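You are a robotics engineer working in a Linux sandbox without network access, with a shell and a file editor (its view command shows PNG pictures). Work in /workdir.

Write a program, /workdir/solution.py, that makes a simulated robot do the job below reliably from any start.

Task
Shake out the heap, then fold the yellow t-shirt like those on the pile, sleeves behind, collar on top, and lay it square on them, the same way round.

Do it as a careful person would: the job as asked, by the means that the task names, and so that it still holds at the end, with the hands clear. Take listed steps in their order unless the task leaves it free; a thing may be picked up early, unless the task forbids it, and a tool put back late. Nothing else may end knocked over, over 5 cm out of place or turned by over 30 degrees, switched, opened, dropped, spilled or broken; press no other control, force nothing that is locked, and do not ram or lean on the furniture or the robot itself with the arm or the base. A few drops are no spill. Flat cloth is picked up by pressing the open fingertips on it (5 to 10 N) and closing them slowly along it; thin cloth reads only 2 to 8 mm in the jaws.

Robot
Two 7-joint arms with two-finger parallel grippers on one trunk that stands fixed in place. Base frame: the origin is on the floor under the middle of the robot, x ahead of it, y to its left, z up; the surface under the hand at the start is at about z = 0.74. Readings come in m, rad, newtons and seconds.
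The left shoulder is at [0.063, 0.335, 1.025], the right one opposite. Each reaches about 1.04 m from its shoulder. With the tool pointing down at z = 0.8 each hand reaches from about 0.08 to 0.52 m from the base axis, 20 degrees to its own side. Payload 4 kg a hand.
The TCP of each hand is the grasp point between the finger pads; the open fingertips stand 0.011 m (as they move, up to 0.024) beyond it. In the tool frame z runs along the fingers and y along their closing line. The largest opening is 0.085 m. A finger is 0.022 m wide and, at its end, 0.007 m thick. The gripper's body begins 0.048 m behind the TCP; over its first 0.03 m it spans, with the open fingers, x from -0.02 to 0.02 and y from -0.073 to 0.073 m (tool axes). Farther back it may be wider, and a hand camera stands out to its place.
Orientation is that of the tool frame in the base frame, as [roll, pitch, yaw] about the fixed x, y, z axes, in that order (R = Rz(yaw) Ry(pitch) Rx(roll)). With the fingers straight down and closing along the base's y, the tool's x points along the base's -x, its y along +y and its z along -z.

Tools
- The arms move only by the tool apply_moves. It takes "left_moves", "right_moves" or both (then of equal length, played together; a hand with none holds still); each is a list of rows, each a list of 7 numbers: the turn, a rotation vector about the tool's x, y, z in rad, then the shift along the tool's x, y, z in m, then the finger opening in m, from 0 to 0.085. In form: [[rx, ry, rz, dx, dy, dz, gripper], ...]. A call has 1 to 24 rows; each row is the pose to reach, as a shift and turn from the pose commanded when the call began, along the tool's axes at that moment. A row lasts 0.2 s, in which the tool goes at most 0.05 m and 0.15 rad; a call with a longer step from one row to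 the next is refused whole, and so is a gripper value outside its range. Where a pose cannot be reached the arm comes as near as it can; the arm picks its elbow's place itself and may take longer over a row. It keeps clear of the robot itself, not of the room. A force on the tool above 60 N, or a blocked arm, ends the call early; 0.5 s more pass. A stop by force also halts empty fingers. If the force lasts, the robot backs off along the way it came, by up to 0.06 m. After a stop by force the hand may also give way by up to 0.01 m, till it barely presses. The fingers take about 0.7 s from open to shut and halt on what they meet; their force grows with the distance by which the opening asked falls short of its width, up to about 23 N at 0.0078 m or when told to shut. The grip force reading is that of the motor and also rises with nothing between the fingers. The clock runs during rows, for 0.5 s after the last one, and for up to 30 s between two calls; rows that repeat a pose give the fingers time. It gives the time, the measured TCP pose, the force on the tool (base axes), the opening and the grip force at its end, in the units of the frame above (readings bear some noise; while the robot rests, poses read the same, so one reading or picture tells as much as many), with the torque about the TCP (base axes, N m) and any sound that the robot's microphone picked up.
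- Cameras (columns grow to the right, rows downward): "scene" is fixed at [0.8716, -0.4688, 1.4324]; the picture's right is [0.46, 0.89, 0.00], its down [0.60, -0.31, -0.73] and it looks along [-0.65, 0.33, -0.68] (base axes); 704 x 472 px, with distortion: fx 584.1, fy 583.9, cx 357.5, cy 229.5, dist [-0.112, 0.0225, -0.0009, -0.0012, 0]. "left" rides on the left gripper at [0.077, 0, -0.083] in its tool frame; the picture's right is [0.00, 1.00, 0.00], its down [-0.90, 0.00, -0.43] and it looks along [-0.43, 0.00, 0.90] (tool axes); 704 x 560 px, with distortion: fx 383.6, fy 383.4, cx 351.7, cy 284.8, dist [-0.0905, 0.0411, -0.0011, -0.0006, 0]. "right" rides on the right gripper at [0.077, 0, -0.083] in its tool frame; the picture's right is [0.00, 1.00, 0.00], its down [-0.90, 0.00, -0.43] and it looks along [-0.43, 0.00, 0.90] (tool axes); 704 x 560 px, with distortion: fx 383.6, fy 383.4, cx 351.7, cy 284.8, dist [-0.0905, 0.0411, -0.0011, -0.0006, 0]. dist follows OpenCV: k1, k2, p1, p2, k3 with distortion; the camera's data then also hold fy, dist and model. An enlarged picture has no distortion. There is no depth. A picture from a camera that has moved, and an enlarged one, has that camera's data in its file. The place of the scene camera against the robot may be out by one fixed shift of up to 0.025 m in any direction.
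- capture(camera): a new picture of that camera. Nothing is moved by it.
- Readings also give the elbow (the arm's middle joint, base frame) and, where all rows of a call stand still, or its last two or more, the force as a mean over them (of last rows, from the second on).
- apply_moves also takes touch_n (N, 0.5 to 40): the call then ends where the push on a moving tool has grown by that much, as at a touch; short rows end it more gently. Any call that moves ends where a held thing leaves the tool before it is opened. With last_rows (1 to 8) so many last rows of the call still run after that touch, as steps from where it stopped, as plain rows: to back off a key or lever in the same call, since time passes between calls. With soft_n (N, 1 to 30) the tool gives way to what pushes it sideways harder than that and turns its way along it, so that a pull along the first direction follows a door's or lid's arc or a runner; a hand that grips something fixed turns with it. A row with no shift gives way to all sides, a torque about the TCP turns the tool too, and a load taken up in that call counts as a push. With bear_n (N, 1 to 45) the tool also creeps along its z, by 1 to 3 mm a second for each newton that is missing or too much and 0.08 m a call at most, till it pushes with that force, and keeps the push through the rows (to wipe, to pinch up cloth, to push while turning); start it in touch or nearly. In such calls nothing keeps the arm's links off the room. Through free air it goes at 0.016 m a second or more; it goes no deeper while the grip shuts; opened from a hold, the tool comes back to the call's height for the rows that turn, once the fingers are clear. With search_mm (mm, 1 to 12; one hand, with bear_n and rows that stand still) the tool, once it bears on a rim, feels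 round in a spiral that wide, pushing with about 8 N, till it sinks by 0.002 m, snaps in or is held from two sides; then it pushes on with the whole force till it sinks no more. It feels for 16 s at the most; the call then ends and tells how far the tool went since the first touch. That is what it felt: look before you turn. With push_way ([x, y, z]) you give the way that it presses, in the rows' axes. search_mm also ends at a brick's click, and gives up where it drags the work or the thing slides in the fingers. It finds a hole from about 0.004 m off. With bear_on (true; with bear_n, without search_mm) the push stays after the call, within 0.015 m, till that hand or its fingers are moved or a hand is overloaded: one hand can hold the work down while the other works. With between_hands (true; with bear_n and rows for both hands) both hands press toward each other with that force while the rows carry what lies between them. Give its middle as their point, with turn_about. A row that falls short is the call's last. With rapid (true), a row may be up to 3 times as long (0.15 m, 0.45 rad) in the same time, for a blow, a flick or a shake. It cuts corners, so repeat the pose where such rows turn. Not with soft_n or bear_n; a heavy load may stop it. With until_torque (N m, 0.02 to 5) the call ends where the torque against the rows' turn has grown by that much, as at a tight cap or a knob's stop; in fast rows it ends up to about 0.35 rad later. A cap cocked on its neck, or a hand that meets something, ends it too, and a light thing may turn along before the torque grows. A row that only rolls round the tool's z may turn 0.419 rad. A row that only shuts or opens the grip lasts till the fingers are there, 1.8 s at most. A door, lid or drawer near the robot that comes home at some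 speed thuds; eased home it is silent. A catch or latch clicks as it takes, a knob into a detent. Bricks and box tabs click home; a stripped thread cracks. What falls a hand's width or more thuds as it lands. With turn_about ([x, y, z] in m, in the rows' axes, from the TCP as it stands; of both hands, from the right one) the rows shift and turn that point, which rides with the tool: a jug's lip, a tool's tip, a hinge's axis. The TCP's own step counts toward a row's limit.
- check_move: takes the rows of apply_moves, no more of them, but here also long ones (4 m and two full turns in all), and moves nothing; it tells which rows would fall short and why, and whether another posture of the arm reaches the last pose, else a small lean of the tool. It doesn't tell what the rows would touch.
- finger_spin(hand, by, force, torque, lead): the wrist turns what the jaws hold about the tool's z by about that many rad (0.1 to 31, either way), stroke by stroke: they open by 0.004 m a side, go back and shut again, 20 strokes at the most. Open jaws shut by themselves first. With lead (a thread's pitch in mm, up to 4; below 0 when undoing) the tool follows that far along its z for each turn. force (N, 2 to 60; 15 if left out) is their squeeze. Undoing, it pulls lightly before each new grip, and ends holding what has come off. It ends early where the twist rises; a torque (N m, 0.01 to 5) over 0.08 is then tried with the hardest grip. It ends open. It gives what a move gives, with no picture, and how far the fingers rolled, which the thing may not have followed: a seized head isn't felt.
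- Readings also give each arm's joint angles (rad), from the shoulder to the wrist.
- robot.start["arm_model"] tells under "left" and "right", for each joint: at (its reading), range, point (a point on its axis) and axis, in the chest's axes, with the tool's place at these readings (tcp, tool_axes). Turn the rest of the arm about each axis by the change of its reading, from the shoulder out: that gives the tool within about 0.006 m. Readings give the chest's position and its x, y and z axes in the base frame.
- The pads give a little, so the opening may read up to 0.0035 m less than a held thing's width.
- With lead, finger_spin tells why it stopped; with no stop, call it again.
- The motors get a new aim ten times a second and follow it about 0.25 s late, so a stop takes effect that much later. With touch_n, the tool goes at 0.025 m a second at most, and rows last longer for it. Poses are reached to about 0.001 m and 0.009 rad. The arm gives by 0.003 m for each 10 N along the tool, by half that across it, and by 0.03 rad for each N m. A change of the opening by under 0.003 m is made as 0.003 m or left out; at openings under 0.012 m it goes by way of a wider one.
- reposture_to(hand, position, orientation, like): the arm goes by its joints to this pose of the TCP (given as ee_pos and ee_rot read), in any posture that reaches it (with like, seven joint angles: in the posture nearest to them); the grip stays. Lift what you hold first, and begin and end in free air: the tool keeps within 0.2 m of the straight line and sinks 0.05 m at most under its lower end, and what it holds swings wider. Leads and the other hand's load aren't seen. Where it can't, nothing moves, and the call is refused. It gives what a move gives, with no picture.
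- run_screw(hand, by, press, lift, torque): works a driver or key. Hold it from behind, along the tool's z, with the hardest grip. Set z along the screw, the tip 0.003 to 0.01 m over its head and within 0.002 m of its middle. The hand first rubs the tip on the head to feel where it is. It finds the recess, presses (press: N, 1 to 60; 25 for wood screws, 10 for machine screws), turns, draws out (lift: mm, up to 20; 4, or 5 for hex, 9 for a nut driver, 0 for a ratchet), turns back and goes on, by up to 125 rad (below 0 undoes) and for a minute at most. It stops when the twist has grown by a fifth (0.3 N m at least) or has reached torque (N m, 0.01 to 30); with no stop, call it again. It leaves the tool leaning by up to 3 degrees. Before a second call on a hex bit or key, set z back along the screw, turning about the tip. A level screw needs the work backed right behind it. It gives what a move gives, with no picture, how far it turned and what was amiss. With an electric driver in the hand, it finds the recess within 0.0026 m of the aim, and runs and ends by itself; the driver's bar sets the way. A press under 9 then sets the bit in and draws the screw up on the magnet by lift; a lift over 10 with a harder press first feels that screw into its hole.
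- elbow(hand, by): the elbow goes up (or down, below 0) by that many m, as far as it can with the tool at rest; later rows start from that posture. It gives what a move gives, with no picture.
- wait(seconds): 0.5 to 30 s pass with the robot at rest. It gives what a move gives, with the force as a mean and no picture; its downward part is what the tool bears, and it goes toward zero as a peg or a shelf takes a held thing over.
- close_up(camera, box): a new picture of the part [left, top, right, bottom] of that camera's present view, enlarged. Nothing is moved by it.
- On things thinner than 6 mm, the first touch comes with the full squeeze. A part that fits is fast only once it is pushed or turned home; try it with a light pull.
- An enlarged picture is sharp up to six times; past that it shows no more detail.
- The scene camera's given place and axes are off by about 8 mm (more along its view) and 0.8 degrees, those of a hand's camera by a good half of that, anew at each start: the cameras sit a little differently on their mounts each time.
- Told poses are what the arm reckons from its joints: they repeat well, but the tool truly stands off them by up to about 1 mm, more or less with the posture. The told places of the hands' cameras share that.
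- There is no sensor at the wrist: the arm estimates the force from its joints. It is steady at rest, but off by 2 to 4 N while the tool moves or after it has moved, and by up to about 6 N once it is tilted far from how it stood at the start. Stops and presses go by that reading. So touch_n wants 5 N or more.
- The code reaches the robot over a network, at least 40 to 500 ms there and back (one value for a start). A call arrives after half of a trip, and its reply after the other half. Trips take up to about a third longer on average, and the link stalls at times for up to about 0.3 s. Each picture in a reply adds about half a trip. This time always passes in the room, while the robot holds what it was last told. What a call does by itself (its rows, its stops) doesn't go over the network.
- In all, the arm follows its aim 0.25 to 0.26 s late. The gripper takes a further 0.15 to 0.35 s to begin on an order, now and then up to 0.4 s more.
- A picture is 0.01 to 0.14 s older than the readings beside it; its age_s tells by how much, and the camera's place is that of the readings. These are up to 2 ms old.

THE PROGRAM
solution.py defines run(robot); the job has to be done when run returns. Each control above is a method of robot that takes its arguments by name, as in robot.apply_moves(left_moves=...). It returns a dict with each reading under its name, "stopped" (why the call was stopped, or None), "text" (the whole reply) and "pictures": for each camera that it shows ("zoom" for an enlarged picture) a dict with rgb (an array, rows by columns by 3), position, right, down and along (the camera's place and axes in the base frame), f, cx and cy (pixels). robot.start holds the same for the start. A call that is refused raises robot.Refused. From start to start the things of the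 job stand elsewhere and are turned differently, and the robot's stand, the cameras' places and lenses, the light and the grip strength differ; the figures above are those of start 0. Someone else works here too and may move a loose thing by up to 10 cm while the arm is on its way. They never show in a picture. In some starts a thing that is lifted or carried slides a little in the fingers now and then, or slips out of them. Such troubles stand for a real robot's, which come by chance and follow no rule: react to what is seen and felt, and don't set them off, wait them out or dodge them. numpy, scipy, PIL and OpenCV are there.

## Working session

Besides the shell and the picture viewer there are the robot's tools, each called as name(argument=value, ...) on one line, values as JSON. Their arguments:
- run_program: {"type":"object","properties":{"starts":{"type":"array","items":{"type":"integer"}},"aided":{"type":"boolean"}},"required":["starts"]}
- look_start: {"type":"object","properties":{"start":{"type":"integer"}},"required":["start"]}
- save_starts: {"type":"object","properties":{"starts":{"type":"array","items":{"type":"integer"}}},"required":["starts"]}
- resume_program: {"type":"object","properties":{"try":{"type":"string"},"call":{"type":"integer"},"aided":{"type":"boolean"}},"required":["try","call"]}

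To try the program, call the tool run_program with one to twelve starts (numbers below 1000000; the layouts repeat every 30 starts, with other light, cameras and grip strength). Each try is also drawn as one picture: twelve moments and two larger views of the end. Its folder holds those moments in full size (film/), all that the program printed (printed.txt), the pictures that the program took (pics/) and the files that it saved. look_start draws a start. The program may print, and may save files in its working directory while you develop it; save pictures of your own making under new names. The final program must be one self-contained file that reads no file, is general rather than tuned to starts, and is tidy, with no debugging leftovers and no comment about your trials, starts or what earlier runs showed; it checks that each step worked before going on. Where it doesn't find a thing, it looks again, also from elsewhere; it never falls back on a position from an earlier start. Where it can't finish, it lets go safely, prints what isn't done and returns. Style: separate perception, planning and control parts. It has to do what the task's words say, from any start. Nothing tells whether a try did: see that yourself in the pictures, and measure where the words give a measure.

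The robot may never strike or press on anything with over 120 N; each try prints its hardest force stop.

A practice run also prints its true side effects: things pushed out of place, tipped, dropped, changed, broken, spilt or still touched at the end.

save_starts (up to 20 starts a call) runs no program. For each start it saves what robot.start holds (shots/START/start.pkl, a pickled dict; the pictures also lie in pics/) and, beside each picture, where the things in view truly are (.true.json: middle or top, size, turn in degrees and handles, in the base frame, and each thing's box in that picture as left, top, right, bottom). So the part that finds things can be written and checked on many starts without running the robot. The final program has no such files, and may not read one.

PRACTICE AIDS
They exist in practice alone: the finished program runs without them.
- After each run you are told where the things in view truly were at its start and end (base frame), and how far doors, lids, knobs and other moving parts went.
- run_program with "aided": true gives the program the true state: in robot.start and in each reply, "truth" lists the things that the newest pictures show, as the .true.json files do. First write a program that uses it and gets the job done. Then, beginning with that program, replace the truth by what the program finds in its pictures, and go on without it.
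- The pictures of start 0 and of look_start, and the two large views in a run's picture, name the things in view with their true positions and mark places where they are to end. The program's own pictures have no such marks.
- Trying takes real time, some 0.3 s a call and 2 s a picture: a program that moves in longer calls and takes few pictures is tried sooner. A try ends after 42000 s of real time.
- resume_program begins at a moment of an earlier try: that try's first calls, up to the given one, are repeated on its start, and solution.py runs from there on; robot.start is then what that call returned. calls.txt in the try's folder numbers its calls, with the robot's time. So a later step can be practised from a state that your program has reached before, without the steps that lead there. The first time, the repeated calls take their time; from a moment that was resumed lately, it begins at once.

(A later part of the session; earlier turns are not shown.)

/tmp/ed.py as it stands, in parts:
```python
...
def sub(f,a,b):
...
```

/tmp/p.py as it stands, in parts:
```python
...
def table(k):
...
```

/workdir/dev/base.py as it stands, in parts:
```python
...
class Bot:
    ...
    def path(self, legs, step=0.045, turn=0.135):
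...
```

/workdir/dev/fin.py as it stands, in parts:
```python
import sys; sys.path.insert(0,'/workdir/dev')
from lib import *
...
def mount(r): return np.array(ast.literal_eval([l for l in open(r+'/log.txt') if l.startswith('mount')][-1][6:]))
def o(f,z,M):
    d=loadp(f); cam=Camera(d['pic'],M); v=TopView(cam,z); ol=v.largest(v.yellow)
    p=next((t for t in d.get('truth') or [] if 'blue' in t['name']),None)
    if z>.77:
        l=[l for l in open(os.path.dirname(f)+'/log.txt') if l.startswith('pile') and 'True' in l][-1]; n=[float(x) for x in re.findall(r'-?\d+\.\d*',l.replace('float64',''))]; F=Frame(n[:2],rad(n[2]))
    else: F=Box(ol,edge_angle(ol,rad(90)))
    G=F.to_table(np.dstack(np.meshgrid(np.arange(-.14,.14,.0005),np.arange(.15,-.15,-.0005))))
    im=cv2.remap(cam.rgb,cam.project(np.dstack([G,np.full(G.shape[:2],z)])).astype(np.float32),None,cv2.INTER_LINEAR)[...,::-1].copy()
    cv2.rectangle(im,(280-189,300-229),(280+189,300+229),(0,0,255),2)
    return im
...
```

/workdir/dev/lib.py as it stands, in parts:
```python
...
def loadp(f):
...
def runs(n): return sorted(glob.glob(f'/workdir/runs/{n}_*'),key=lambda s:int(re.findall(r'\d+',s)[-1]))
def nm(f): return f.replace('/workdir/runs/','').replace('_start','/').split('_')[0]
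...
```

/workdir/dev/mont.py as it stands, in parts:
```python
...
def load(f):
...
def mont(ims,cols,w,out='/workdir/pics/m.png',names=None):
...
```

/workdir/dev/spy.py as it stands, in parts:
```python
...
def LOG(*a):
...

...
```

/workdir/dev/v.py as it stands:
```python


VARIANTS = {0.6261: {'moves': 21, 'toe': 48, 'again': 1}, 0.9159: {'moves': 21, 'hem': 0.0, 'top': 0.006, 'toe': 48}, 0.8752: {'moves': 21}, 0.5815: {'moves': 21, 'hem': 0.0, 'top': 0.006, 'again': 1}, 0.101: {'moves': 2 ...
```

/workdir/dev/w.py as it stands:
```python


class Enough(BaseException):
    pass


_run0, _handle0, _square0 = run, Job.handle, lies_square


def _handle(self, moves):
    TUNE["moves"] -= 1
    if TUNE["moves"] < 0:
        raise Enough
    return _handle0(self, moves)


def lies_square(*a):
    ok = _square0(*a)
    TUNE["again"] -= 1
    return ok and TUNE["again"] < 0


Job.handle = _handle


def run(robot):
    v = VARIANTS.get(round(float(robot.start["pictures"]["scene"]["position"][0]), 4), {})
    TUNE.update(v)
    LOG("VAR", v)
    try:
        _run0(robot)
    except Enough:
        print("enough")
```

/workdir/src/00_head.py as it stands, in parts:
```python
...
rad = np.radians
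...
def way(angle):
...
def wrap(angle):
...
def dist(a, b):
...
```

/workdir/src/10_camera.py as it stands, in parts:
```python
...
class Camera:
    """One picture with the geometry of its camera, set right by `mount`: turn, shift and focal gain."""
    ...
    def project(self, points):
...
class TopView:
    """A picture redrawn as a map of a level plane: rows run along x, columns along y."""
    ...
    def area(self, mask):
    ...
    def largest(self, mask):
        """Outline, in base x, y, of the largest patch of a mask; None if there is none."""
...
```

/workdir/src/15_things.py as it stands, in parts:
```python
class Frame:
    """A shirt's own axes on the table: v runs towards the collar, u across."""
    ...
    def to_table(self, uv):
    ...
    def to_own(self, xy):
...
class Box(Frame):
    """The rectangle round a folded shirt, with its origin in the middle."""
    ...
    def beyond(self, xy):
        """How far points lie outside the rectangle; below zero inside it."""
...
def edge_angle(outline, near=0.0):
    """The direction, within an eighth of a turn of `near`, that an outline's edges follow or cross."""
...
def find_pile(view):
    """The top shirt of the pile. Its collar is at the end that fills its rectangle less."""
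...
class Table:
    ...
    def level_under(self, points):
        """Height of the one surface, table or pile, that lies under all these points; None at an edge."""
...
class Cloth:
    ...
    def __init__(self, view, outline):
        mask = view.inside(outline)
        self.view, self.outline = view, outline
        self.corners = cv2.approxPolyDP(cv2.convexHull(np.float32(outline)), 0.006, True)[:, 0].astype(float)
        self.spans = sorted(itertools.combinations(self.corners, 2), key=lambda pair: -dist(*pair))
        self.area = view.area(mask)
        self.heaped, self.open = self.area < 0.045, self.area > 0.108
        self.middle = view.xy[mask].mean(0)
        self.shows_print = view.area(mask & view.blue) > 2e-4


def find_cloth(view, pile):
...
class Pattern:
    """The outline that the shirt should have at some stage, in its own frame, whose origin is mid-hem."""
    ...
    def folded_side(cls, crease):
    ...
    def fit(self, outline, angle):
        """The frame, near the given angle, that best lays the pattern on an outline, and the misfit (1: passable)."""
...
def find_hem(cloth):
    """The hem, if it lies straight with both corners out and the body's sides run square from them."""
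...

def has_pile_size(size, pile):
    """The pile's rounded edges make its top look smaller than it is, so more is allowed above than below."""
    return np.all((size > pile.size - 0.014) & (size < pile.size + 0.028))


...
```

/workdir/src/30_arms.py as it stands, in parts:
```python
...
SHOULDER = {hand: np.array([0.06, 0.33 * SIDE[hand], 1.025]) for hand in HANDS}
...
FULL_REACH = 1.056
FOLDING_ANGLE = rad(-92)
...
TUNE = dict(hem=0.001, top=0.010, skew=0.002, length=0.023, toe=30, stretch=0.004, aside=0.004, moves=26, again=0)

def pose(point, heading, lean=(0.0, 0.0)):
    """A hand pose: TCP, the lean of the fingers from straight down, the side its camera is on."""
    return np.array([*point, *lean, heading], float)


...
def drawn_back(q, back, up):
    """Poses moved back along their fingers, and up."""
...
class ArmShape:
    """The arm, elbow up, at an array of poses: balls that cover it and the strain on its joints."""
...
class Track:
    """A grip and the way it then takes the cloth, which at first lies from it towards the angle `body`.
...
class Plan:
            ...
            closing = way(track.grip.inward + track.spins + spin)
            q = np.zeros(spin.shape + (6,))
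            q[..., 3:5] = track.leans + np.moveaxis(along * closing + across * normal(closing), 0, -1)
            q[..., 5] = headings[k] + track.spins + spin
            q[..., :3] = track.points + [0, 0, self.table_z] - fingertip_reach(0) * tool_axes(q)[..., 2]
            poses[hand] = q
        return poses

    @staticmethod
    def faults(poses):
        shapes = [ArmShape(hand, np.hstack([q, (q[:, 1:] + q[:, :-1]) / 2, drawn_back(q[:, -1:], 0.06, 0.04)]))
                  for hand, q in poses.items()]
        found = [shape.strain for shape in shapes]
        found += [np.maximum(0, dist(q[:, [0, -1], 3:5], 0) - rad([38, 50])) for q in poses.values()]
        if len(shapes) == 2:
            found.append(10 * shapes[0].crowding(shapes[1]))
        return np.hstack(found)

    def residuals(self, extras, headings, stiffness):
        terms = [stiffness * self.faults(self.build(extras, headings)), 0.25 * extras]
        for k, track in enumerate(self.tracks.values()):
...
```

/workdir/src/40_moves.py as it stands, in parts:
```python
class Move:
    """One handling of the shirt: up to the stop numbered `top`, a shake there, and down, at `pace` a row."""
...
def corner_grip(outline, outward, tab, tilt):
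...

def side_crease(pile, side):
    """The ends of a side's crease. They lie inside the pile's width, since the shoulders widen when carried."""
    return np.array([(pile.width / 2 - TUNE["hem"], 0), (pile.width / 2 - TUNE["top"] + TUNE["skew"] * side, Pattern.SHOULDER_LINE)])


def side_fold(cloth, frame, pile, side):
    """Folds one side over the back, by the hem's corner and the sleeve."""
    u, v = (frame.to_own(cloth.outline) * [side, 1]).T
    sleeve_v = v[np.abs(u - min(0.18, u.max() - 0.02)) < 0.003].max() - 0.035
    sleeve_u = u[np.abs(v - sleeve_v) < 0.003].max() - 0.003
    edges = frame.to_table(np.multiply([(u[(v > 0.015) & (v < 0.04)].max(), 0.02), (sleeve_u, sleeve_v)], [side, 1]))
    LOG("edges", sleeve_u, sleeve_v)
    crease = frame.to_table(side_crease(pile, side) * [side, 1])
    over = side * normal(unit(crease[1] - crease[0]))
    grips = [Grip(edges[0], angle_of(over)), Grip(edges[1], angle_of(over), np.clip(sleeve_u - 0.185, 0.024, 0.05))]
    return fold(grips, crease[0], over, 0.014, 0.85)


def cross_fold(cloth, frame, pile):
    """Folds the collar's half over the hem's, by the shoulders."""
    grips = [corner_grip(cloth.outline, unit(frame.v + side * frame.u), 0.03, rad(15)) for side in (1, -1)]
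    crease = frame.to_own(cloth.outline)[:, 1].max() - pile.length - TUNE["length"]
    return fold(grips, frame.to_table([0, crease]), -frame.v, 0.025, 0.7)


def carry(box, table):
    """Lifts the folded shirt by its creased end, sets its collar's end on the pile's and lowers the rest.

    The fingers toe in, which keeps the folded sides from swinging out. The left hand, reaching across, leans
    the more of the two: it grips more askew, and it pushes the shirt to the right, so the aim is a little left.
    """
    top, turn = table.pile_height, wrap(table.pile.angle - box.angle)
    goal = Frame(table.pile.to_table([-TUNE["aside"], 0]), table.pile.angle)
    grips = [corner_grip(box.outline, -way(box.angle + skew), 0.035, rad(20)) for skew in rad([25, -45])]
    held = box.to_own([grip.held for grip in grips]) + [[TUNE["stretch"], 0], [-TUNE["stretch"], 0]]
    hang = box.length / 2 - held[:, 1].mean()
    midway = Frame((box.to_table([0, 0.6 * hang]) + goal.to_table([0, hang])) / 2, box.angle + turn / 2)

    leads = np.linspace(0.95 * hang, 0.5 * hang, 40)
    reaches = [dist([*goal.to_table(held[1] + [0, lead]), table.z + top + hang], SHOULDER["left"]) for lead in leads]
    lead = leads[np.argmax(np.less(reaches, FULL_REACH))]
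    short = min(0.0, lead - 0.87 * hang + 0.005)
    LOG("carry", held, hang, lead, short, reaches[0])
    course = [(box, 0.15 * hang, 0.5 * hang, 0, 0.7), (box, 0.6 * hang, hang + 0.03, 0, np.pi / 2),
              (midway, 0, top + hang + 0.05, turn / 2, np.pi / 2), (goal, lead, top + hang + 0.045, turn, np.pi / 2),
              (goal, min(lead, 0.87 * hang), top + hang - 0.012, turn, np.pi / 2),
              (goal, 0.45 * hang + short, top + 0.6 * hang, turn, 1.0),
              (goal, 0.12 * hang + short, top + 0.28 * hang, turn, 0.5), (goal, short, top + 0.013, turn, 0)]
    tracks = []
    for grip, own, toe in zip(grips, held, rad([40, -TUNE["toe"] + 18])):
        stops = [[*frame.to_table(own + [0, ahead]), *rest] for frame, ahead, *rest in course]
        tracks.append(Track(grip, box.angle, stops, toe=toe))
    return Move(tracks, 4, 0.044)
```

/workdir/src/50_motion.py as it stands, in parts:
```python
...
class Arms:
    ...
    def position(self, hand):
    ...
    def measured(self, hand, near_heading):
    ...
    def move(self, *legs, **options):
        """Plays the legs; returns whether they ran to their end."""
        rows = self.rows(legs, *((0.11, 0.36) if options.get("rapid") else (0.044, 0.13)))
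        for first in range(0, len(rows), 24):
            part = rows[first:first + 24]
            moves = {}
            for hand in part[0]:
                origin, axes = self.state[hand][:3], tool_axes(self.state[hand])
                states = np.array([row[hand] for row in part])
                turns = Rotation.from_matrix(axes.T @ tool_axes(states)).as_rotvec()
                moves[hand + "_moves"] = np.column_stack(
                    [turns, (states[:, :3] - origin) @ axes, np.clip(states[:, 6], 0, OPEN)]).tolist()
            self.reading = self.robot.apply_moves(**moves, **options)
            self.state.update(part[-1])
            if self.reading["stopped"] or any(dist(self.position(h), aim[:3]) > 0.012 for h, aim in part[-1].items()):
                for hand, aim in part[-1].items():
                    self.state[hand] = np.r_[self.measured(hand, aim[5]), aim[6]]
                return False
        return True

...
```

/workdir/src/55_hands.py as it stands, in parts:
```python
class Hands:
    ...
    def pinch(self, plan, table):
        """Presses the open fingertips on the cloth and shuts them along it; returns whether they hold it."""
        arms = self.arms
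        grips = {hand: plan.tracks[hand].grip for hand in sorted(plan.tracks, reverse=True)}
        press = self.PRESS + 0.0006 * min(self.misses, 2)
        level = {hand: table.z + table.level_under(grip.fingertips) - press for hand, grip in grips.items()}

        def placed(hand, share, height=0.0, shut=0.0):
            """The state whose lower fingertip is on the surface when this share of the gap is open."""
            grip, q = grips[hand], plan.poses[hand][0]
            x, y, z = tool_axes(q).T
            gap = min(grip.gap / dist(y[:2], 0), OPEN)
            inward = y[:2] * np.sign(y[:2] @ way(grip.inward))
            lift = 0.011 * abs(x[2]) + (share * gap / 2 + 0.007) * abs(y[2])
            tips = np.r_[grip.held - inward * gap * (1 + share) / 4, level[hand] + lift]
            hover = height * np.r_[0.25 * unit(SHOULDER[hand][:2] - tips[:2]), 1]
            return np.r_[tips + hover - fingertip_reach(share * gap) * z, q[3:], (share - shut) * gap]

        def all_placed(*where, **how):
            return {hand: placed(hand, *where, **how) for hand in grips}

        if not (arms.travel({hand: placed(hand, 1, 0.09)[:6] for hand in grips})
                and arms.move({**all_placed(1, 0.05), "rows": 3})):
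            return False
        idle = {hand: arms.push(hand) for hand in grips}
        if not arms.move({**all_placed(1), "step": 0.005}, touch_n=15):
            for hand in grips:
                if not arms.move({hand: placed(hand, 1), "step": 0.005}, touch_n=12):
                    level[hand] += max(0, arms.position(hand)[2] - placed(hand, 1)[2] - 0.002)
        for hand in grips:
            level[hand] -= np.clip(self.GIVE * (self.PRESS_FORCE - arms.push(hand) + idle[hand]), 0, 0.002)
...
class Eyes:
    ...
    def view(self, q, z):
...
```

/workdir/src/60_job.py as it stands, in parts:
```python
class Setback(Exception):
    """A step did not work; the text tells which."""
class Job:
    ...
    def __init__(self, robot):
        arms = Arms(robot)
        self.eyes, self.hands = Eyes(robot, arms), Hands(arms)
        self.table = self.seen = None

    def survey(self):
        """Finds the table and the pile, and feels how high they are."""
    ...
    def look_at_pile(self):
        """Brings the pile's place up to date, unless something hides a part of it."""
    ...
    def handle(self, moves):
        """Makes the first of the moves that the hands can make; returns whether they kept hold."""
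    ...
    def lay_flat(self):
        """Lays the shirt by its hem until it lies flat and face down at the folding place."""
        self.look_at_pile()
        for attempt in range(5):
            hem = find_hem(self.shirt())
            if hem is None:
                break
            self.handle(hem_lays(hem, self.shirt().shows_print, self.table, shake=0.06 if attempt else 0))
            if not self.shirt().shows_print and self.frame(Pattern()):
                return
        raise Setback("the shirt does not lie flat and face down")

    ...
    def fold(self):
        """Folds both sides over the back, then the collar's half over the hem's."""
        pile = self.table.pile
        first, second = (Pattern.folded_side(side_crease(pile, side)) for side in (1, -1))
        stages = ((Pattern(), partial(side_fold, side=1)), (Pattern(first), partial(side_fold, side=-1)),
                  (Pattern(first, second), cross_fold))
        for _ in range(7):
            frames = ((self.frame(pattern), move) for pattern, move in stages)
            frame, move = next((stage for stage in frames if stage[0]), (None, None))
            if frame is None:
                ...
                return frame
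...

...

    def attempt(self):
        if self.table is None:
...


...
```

```bash
cd /workdir && cat > /tmp/h.py <<'E'
import sys; sys.path.insert(0,'dev')
import lib
from fin import *
out=[];fl=[]
for run in ('017','018','019','028'):
  for r in runs(run):
    k=int(re.findall(r'\d+',r)[-1])%30; p=np.load('dev/piles.npy')[k]; pile=Box(Frame(p[:2],p[2]).to_table([[-.088,-.107],[.088,.107]]),p[2]); M=mount(r)
    log=open(r+'/log.txt').read().split('\n'); done=set(); nl=0
    for i,l in enumerate(log):
        if ' close_up ' in l and not log[i+1].startswith('pile'): f=glob.glob(r+'/s%03d_*'%int(l.split()[0][1:]))[0]
        if l.startswith('hem') and f not in done and 'shake' in f:
            done.add(f); d=loadp(f); c=find_cloth(TopView(Camera(d['pic'],M),.744),pile); got=[]; nl=0
            lib.LOG=lambda *a:got.append((a[1],sys._getframe(1).f_locals['best'])); find_hem(c); m,h=got[0]
            if h and d['shirt']:
                t=np.array(d['shirt']['own_corners'])[:2,:2]; e=h.to_table([[h.width/2,0],[-h.width/2,0]]); err=min(dist(e,t).max(),dist(e[::-1],t).max())
                if m<.03: out.append((round(m*1e3,1),round(c.area*1e3),round(err*100),nm(f)))
        if l.startswith('frame') and 'lay' in f and (f,1) not in done and run!='017':
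            done.add((f,1)); nl+=1; d=loadp(f); c=find_cloth(TopView(Camera(d['pic'],M),.744),pile); F,m=Pattern().fit(c.outline,FOLDING_ANGLE)
            fl.append((round(float(m),2),round(c.area*1e3),d['shirt'] and d['shirt']['lies_open'],nl,nm(f)))
print(*[f'{float(a)}/{b}/{c}' for a,b,c,d in sorted(out) if a>11],sep='  ')
print(*[f'{a}/{b}/{c}/n{d}' for a,b,c,d,e in sorted(fl)],sep='  ')
E
python3 /tmp/h.py
```

```text
11.1/119/0  11.1/140/1  11.6/139/1  11.6/142/1  11.6/143/1  11.7/115/33  12.0/103/30  12.0/139/1  12.1/144/0  12.2/86/1  12.2/99/16  12.4/117/1  13.7/125/0  13.8/88/1  14.4/107/30  14.4/143/1  14.5/119/1  14.7/103/32  16.9/104/3  17.1/127/3  17.7/101/24  17.8/127/4  18.5/117/1  18.8/95/21  18.9/121/2  18.9/138/3  20.0/103/26  20.3/99/18  20.5/122/36  21.4/67/32  21.4/125/2  21.9/123/32  22.4/86/29  22.6/103/32  22.9/88/27  22.9/93/15  23.3/111/36  23.8/64/5  24.1/136/36  24.4/122/35  24.5/76/3  24.6/91/14  24.9/106/31  25.5/111/33  25.8/99/29  26.1/85/10  26.2/91/20  26.3/64/3  26.3/70/1  26.4/85/14  26.5/97/16  26.6/97/26  26.8/89/23  26.9/86/34  27.1/59/29  27.1/106/23  27.4/52/23  27.5/75/2  27.5/84/22  27.5/93/29  27.5/104/17  27.8/76/19  27.8/93/28  27.9/95/13  28.2/79/12  28.4/99/16  28.4/103/14  28.6/74/25  28.9/72/36  29.3/82/34  29.4/81/8  29.8/105/16
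0.26/146/0.97/n2  0.4/148/0.99/n1  0.48/146/0.97/n1  0.49/148/0.98/n1  0.5/144/0.93/n1  0.51/148/0.99/n1  0.52/144/0.94/n1  0.57/141/0.93/n1  0.58/141/0.94/n1  0.58/143/0.96/n1  0.61/140/0.92/n1  0.61/142/0.93/n1  0.61/144/0.94/n1  0.61/144/0.94/n1  0.61/147/0.94/n1  0.63/147/0.97/n1  0.65/140/0.91/n1  0.65/142/0.94/n1  0.66/142/0.94/n1  0.67/140/0.92/n1  0.67/142/0.93/n1  0.68/140/0.93/n1  0.68/142/0.93/n1  0.69/140/0.93/n1  0.69/144/0.93/n1  0.7/141/0.93/n1  0.71/140/0.93/n1  0.72/141/0.92/n1  0.72/141/0.92/n1  0.72/144/0.93/n1  0.73/139/0.92/n1  0.74/137/0.92/n1  0.75/136/0.94/n1  0.77/136/0.91/n1  0.77/140/0.93/n1  0.78/139/0.94/n1  0.91/134/0.9/n1  0.96/133/0.88/n1  0.97/142/0.93/n1  0.99/133/0.85/n5  1.06/137/0.9/n1  1.14/135/0.9/n1  1.16/130/0.84/n4  1.21/129/0.83/n1  1.24/143/0.96/n1  1.31/126/0.81/n2  1.33/127/0.81/n3  3.37/106/0.71/n1  3.87/106/0.71/n1  4.5/139/0.94/n1  4.67/108/0.72/n1  5.29/115/0.76/n2  5.59/102/0.7/n3  6.05/105/0.72/n2
```

```bash
cd /workdir && cp -r src dev/src028 && cat > /tmp/e.py <<'E'
import sys; sys.path.insert(0,'/workdir/dev')
from ed import *
between('30_arms.py','TUNE = ','\n\ndef pose','')
sub('30_arms.py','''    @staticmethod
    def faults(poses):
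        shapes = [ArmShape(hand, np.hstack([q, (q[:, 1:] + q[:, :-1]) / 2, drawn_back(q[:, -1:], 0.06, 0.04)]))
                  for hand, q in poses.items()]
''','''    def faults(self, poses):
        """How far the arms pass their limits: at the open pinch, at and between the stops, and drawing back."""
        shapes = []
        for hand, q in poses.items():
            grip = self.tracks[hand].grip
            opened = q[:, :1] + np.r_[grip.fingertips.mean(0) - grip.held, -0.006, 0, 0, 0]
            between = (q[:, 1:] + q[:, :-1]) / 2
            shapes.append(ArmShape(hand, np.hstack([opened, q[:, 1:], between, drawn_back(q[:, -1:], 0.06, 0.04)])))
''')
between('40_moves.py','def side_crease','    """Folds one side','''def side_crease(width):
    """The ends of a side's crease. It slants inward, since the shoulders widen when the shirt is carried."""
    return np.array([(width / 2 - 0.002, 0), (width / 2 - 0.012, Pattern.SHOULDER_LINE)])


def side_fold(cloth, frame, width, side):
''')
sub('40_moves.py','side_crease(pile, side) * [side, 1]','side_crease(width) * [side, 1]')
sub('40_moves.py','def cross_fold(cloth, frame, pile):','def cross_fold(cloth, frame, length):')
sub('40_moves.py','''by the shoulders."""
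    grips = [corner''','''by the shoulders. The thick crease takes up some length itself."""
    grips = [corner''')
sub('40_moves.py','pile.length - TUNE["length"]','length - 0.023')
between('40_moves.py','def carry',None,'''def carry(box, table):
    """Lifts the folded shirt by its creased end, sets its collar's end on the pile's and lowers the rest.

    The hands hold the crease taut and toe in, which keeps the folded sides from swinging out.
    The left hand leans the more of the two as it reaches across, so it grips more askew.
    """
    pile, top = table.pile, table.pile_height
    turn = wrap(pile.angle - box.angle)
    grips = [corner_grip(box.outline, -way(box.angle + skew), 0.035, rad(20)) for skew in rad([25, -45])]
    held = box.to_own([grip.held for grip in grips]) + [[0.004, 0], [-0.004, 0]]
    hang = box.length / 2 - held[:, 1].mean()
    midway = Frame((box.to_table([0, 0.6 * hang]) + pile.to_table([0, hang])) / 2, box.angle + turn / 2)

    leads = np.linspace(0.95 * hang, 0.5 * hang, 40)
    reaches = [dist([*pile.to_table(held[1] + [0, lead]), table.z + top + hang], SHOULDER["left"]) for lead in leads]
    lead = leads[np.argmin(np.maximum(reaches, FULL_REACH))]
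    short = min(0.0, lead - 0.87 * hang + 0.005)
    LOG("carry", held, hang, lead, short, reaches[0])
    course = [(box, 0.15 * hang, 0.5 * hang, 0, 0.7), (box, 0.6 * hang, hang + 0.03, 0, np.pi / 2),
              (midway, 0, top + hang + 0.05, turn / 2, np.pi / 2), (pile, lead, top + hang + 0.045, turn, np.pi / 2),
              (pile, min(lead, 0.87 * hang), top + hang - 0.012, turn, np.pi / 2),
              (pile, 0.45 * hang + short, top + 0.6 * hang, turn, 1.0),
              (pile, 0.12 * hang + short, top + 0.28 * hang, turn, 0.5), (pile, short, top + 0.013, turn, 0)]
    tracks = []
    for grip, own, toe in zip(grips, held, rad([37, -25])):
        stops = [[*frame.to_table(own + [0, ahead]), *rest] for frame, ahead, *rest in course]
        tracks.append(Track(grip, box.angle, stops, toe=toe))
    return Move(tracks, 4, 0.044)
''')
sub('50_motion.py','''            if self.reading["stopped"] or any(dist(self.position(h), aim[:3]) > 0.012 for h, aim in part[-1].items()):
                for hand, aim in part[-1].items():
                    self.state[hand] = np.r_[self.measured(hand, aim[5]), aim[6]]
                return False
''','''            shortfall = max(dist(self.position(hand), aim[:3]) for hand, aim in part[-1].items())
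            halted = self.reading["stopped"] or shortfall > 0.012
            for hand, aim in part[-1].items():
                if halted or f"{hand} hand out of reach" in self.reading["text"]:
                    self.state[hand] = np.r_[self.measured(hand, aim[5]), aim[6]]
            if halted:
                return False
''')
sub('55_hands.py','''        press = self.PRESS + 0.0006 * min(self.misses, 2)
        level = {hand: table.z + table.level_under(grip.fingertips) - press for hand, grip in grips.items()}
''','''        level = dict.fromkeys(grips, table.z - self.PRESS - 0.0006 * min(self.misses, 2))
        clear = 0.05 + max(table.level_under(grip.fingertips) for grip in grips.values())
''')
sub('55_hands.py','placed(hand, 1, 0.09)','placed(hand, 1, clear + 0.04)')
sub('55_hands.py','all_placed(1, 0.05)','all_placed(1, clear)')
between('15_things.py','def has_pile_size',None,'''def has_pile_size(box, pile, above):
    """The pile's rounded edges make it look smaller than it is, so little is allowed below its size."""
    return np.all((box.size > pile.size - 0.013) & (box.size < pile.size + above))


def is_folded(cloth, box, pile):
    """Whether the shirt lies chest up and fills a rectangle of the pile's size, with room to widen when carried."""
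    return cloth.shows_print and cloth.area > 0.86 * box.size.prod() and has_pile_size(box, pile, (0.012, 0.025))


def lies_square(cloth, pile):
    """Whether the shirt's edges and corners follow those of the pile, and the pile is still where it was."""
    ways = way(pile.angle + rad(np.arange(0, 360, 45)))
    overhangs = (cloth.outline @ ways).max(0) - (pile.outline @ ways).max(0)
    astray = cloth.view.area(cloth.view.blue & (np.abs(pile.beyond(cloth.view.xy) - 0.075) < 0.05))
    LOG("FINAL", overhangs, Box(cloth.outline, pile.angle).size, astray)
    return (np.all(np.abs(overhangs) < 4 * [0.018, 0.025]) and astray < 3e-4
            and has_pile_size(Box(cloth.outline, pile.angle), pile, 0.028))
''')
sub('15_things.py','self.heaped, self.open = self.area < 0.045, self.area > 0.108','self.heaped, self.open, self.flat = self.area < 0.045, self.area > 0.108, self.area > 0.133')
sub('60_job.py','''        for attempt in range(5):''','''        for attempt in range(4):''')
sub('60_job.py','if not self.shirt().shows_print and self.frame(Pattern()):','if self.shirt().flat and not self.shirt().shows_print and self.frame(Pattern()):')
sub('60_job.py','''        self.table = self.seen = None
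''','''        self.table = self.seen = None
        self.narrowing = 0.0
''')
between('60_job.py','''        pile = self.table.pile
        first''','    def attempt','''        width, length = self.table.pile.size - [self.narrowing, 0]
        side = Pattern.folded_side(side_crease(width))
        last_fold = partial(cross_fold, length=length)
        stages = ((Pattern(), partial(side_fold, width=width, side=1)),
                  (Pattern(side), partial(side_fold, width=width, side=-1)), (Pattern(side, side), last_fold))
        for _ in range(7):
            frames = ((self.frame(pattern), move) for pattern, move in stages)
            frame, move = next((stage for stage in frames if stage[0]), (None, None))
            if frame is None:
                raise Setback("a fold did not come out straight")
            self.handle([move(self.shirt(), frame)])
            if move is last_fold and frame.to_own(self.shirt().outline)[:, 1].max() < 0.75 * Pattern.LENGTH:
                return frame
        raise Setback("the cloth keeps slipping out of the fingers")

    def correct_width(self, excess):
        """Makes the next folding narrower, or wider, by a part of what this one was off."""
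        self.narrowing = np.clip(self.narrowing + 0.4 * np.clip(excess, -0.025, 0.025), -0.012, 0.018)

    def stack(self, frame):
        """Carries the folded shirt on to the pile."""
        for _ in range(3):
            self.look_at_pile()
            pile = self.table.pile
            shirt = self.shirt(0.012, frame.to_table([0, pile.length / 2]))
            box = Box(shirt.outline, edge_angle(shirt.outline, frame.angle + np.pi))
            LOG("bundle", box.origin, np.degrees(box.angle), box.size, shirt.area / box.size.prod(), shirt.shows_print)
            if not is_folded(shirt, box, pile):
                self.correct_width(box.width - pile.width)
                raise Setback("the shirt is not folded like those on the pile")
            if self.handle([carry(box, self.table)]):
                break
        else:
            raise Setback("the folded shirt keeps slipping out of the fingers")
        shirt = self.shirt(self.table.pile_height + 0.012, pile.origin)
        if not lies_square(shirt, pile):
            self.correct_width(Box(shirt.outline, pile.angle).width - pile.width - 0.01)
            raise Setback("the shirt does not lie square on the pile")

''')
E
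python3 /tmp/e.py; sed -i 's/^class Enough/TUNE = dict(moves=24, again=0)\n\n\nclass Enough/' dev/w.py; echo -e "\n\nVARIANTS = {}" > dev/v.py; sh dev/mk.sh dev/v.py dev/w.py && python3 dev/fake.py | head -2; grep -v -e '^#' /tmp/fake/log.txt | cut -c1-170 | head -30 | grep -e plans -e FINAL -e carry; grep -oh "[a-z]* hand out of reach[^(]*" runs/028*/log.txt | cut -c1-60 | sort | uniq -c; grep -h "out of reach" runs/0[12]*/log.txt | grep -v "hand out of reach" | wc -l
cat > /tmp/g.py <<'E'
import sys; sys.path.insert(0,'dev')
import lib
from fin import *
for r in runs('028')+runs('019')+runs('024')+runs('026'):
    log=open(r+'/log.txt').read().split('\n'); top=float(re.findall(r'\] (0\.\d+)',[l for l in log if l.startswith('table')][-1])[0]); M=mount(r)
    for l in log:
        if ' close_up ' in l: f=glob.glob(r+'/s%03d_*'%int(l.split()[0][1:]))[0]
        if l.startswith('pile') and 'True' in l: pf=f
        if l.startswith('FINAL'):
            P=find_pile(TopView(Camera(loadp(pf)['pic'],M),top)); d=loadp(f); c=find_cloth(TopView(Camera(d['pic'],M),top+.012),P)
            lib.LOG=lambda *a:print(nm(f),(a[1]*1e3).round().astype(int),(a[2]*1e3).round(),end=' '); print(lies_square(c,P),'neck',(P.to_own(d['shirt']['neck'][:2])*1e3).round())
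E
python3 /tmp/g.py
```

```text
Setback: the shirt does not lie square on the pile.
Setback: the hands can't get at the shirt as it lies.
plans [0.1681, 0.0014]
plans [0.1666, 0.0008]
plans [0.0426, 0.0003] [537.3962, 1.6568]
plans [0.2393, 0.0017] [19.5384, 0.1797]
plans [0.142, 0.0005] [8.8067, 0.0655]
plans [0.0719, 0.0076] [446.79, 0.8643]
plans [0.226, 0.0047] [259.7867, 0.7367]
plans [0.3498, 0.0066] [3.1532, 0.0151]
carry [[0.0677, -0.0741], [-0.0579, -0.0762]] 0.1818 0.1727 0.0 0.9462
plans [315.8416, 0.5963] [0.1138, 0.0005]
FINAL [0.0043, -0.0023, -0.0003, -0.0082, -0.0002, 0.0008, 0.0236, 0.0221] [0.1981, 0.2166] 0.0
     10 right hand out of reach, approached as far as the arm can: r
0
028/30/s151 [ 13  10  10   3  -2 -10  -8   6] [180. 227.] True neck [10. 95.]
028/30/s281 [ 9 15  3  4  4 -6 -1 11] [181. 228.] True neck [  1. 102.]
028/31/s163 [ 5 19 33  5  7 -1 11 10] [224. 231.] False neck [ -5. 109.]
028/31/s293 [ 9 20 22 10  5 -4  4  9] [206. 233.] False neck [-24. 100.]
028/33/s197 [ 2 10 10  6  3 -6 -4  1] [184. 221.] True neck [-7. 85.]
028/34/s150 [  5  13  17  11  11   0   1 -12] [195. 230.] True neck [-12.  94.]
028/34/s290 [ 6  5  5  1  0 -5  2 10] [184. 220.] True neck [ 8. 90.]
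028/35/s127 [ 7 19 21  7  4  0  3 15] [202. 227.] False neck [ -6. 108.]
028/35/s246 [13 12 22  7 -1 -6 12 17] [211. 227.] False neck [ -6. 113.]
028/36/s186 [17  8 32 24 14  5 25 18] [237. 249.] False neck [-23. 115.]
028/36/s307 [ 9  3 27 12  9  4 14  7] [221. 237.] False neck [  3. 111.]
028/37/s151 [ 7 13 18 17 12 -2  1  5] [198. 235.] False neck [ -9. 105.]
028/38/s151 [13 13 11  5 11 -3 -2  6] [186. 240.] True neck [-13. 104.]
028/39/s153 [ 9  7  9  8 14  2  2  7] [188. 239.] True neck [ -2. 107.]
028/39/s275 [14 13 14 -1  5  0  8 16] [200. 234.] True neck [  4. 115.]
028/41/s162 [12 25 32 11  4  0  9 15] [218. 231.] False neck [-15. 105.]
028/44/s186 [  8  14  13   1  -1 -10  -4   1] [183. 220.] True neck [-24.  98.]
019/1/s162 [-7  2  7 -5 10 -1 18  3] [200. 214.] True neck [11. 91.]
019/2/s148 [ 5  9  8 -2  1 -5 24  8] [211. 221.] False neck [ 3. 97.]
019/7/s150 [ 3 -2  3  2  9 -3 27 12] [207. 227.] False neck [ 11. 107.]
019/9/s151 [-6  6 13  2 11 -3 25  6] [215. 220.] False neck [ 9. 92.]
019/10/s152 [ 4  1  5  1 10 -2 22 15] [203. 229.] False neck [-5. 98.]
019/12/s174 [ 1  5 10  1 10 -6 16 17] [206. 228.] True neck [ 4. 99.]
019/13/s152 [ 2  0  3 -1 12 -2 10  3] [191. 230.] True neck [ 6. 96.]
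019/15/s161 [ -1   5   1  -1   9 -10  21  13] [198. 221.] False neck [ 1. 88.]
019/16/s148 [ 2 14 10  1  7 -9 12  5] [201. 225.] True neck [ -3. 102.]
019/17/s151 [-10  -1  11   2  12   0  16  -5] [206. 220.] True neck [-4. 84.]
019/18/s150 [  4   2  -3  -5   2 -13   6   7] [176. 216.] True neck [ 9. 93.]
019/19/s150 [ 8  5  8 -5  6 -3 23 25] [208. 229.] False neck [  5. 104.]
024/19/s021 [ 6  6 -3 -4  3 -1  5 13] [179. 224.] True neck [ 9. 96.]
026/19/s021 [ 8  6 -5 -3  2  0  8 16] [180. 225.] True neck [ 9. 98.]
```

```bash
cd /workdir && cat > dev/neck.py <<'E'
import sys; sys.path.insert(0,'dev')
import lib
from fin import *
A=[];ims=[];names=[]
for r in sum((runs(k) for k in sys.argv[1:]),[]):
    log=open(r+'/log.txt').read().split('\n'); top=float(re.findall(r'\] (0\.\d+)',[l for l in log if l.startswith('table')][-1])[0]); M=mount(r); H=[];E=[]
    for l in log:
        if ' close_up ' in l: f=glob.glob(r+'/s%03d_*'%int(l.split()[0][1:]))[0]
        if l.startswith('pile') and 'True' in l: n=[float(x) for x in re.findall(r'-?\d+\.\d*',l.replace('float64',''))]; P=Frame(n[:2],rad(n[2]))
        if l.startswith('edges'): E.append(round(float(l.split()[1])*1e3))
        if l.startswith(('frame','bundle')):
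            n=[float(x) for x in re.findall(r'-?\d+\.\d*',l)]
            if n[3]<1 and (not H or H[-1][0]!=f): H.append((f,Frame(n[:2],rad(n[2])),-1 if l[0]=='f' else 1))
        if l.startswith('FINAL'):
            v=TopView(Camera(loadp(f)['pic'],M),top+.012); B=Box(v.largest(v.yellow),P.angle)
            row=[s*F.to_own(loadp(g)['shirt']['neck'][:2])[0]*1e3 for g,F,s in H[-4:]+[(f,B,1),(f,P,1)]]; A.append(row); print(nm(f),np.round(row),E[-2:])
            g,F,_=H[-4]; cam=Camera(loadp(g)['pic'],M); G=F.to_table(np.dstack(np.meshgrid(np.arange(-.26,.26,.001),np.arange(.47,.2,-.001))))
            im=cv2.remap(cam.rgb,cam.project(np.dstack([G,np.full(G.shape[:2],.744)])).astype(np.float32),None,cv2.INTER_LINEAR)[...,::-1].copy()
            cv2.line(im,(260,0),(260,270),(0,0,255),1); u,w=F.to_own(loadp(g)['shirt']['neck'][:2]); cv2.circle(im,(int(260+u*1e3),int(470-w*1e3)),3,(255,0,0),-1); ims.append(im); names.append(nm(g)+f' {row[4]:.0f}')
A=np.array(A); print(A.mean(0).round(1),A.std(0).round(1),np.corrcoef(A.T)[4].round(2)); mont(ims[:20],4,400,names=names)
E
python3 dev/neck.py 028 019
```

```text
028/30/s151 [12. 13. 14. 14. 19. 10.] [201, 195]
028/30/s281 [-6. -4. -1.  2.  2.  1.] [197, 189]
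028/31/s163 [-3.  1.  2.  0.  6. -5.] [196, 238]
028/31/s293 [ -7.  -9. -11. -11. -15. -24.] [200, 215]
028/33/s197 [ 8.  1.  4.  6.  0. -7.] [192, 198]
028/34/s150 [  9.   3.   3.   7.  -4. -12.] [190, 196]
028/34/s290 [1. 8. 6. 5. 9. 8.] [198, 192]
028/35/s127 [ 4. 11.  6.  9.  3. -6.] [187, 174]
028/35/s246 [-4.  6.  6. 11. -1. -6.] [195, 230]
028/36/s186 [ -2.   2.  -3.  -4. -19. -23.] [196, 219]
028/36/s307 [-5.  2.  4.  8. 10.  3.] [190, 239]
028/37/s151 [ 6.  4.  3.  4. -0. -9.] [236, 232]
028/38/s151 [ -3.  -8.  -5.  -3.  -6. -13.] [196, 186]
028/39/s153 [-3.  4.  7.  6.  1. -2.] [204, 241]
028/39/s275 [-7. -1. -0.  4.  7.  4.] [204, 237]
028/41/s162 [ -0.  -4.  -7.  -6.  -4. -15.] [236, 233]
028/44/s186 [ -6. -11.  -9. -13. -16. -24.] [191, 184]
019/1/s162 [-2.  4.  7.  7.  6. 11.] [195, 233]
019/2/s148 [ 2.  2.  1. -0. -5.  3.] [212, 188]
019/7/s150 [-2.  9.  6.  8. -1. 11.] [194, 231]
019/9/s151 [ 4. 11.  8. 10.  2.  9.] [187, 214]
019/10/s152 [  1.  -1.   2.   1. -14.  -5.] [229, 235]
019/12/s174 [ 7.  9.  8. 11.  1.  4.] [230, 195]
019/13/s152 [9. 5. 7. 5. 2. 6.] [236, 242]
019/15/s161 [ 6.  2.  6.  2. -9.  0.] [190, 192]
019/16/s148 [-2. -3.  2. -4. -4. -3.] [209, 198]
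019/17/s151 [ 7.  4.  1.  2. -7. -4.] [192, 219]
019/18/s150 [ 4.  1.  3. -4.  5.  9.] [190, 188]
019/19/s150 [ 5.  2. -0. -2. -2.  5.] [198, 207]
[ 1.1  2.1  2.3  2.6 -1.2 -2.5] [ 5.3  5.8  5.4  6.4  8.2 10.1] [0.22 0.57 0.67 0.67 1.   0.73]
```

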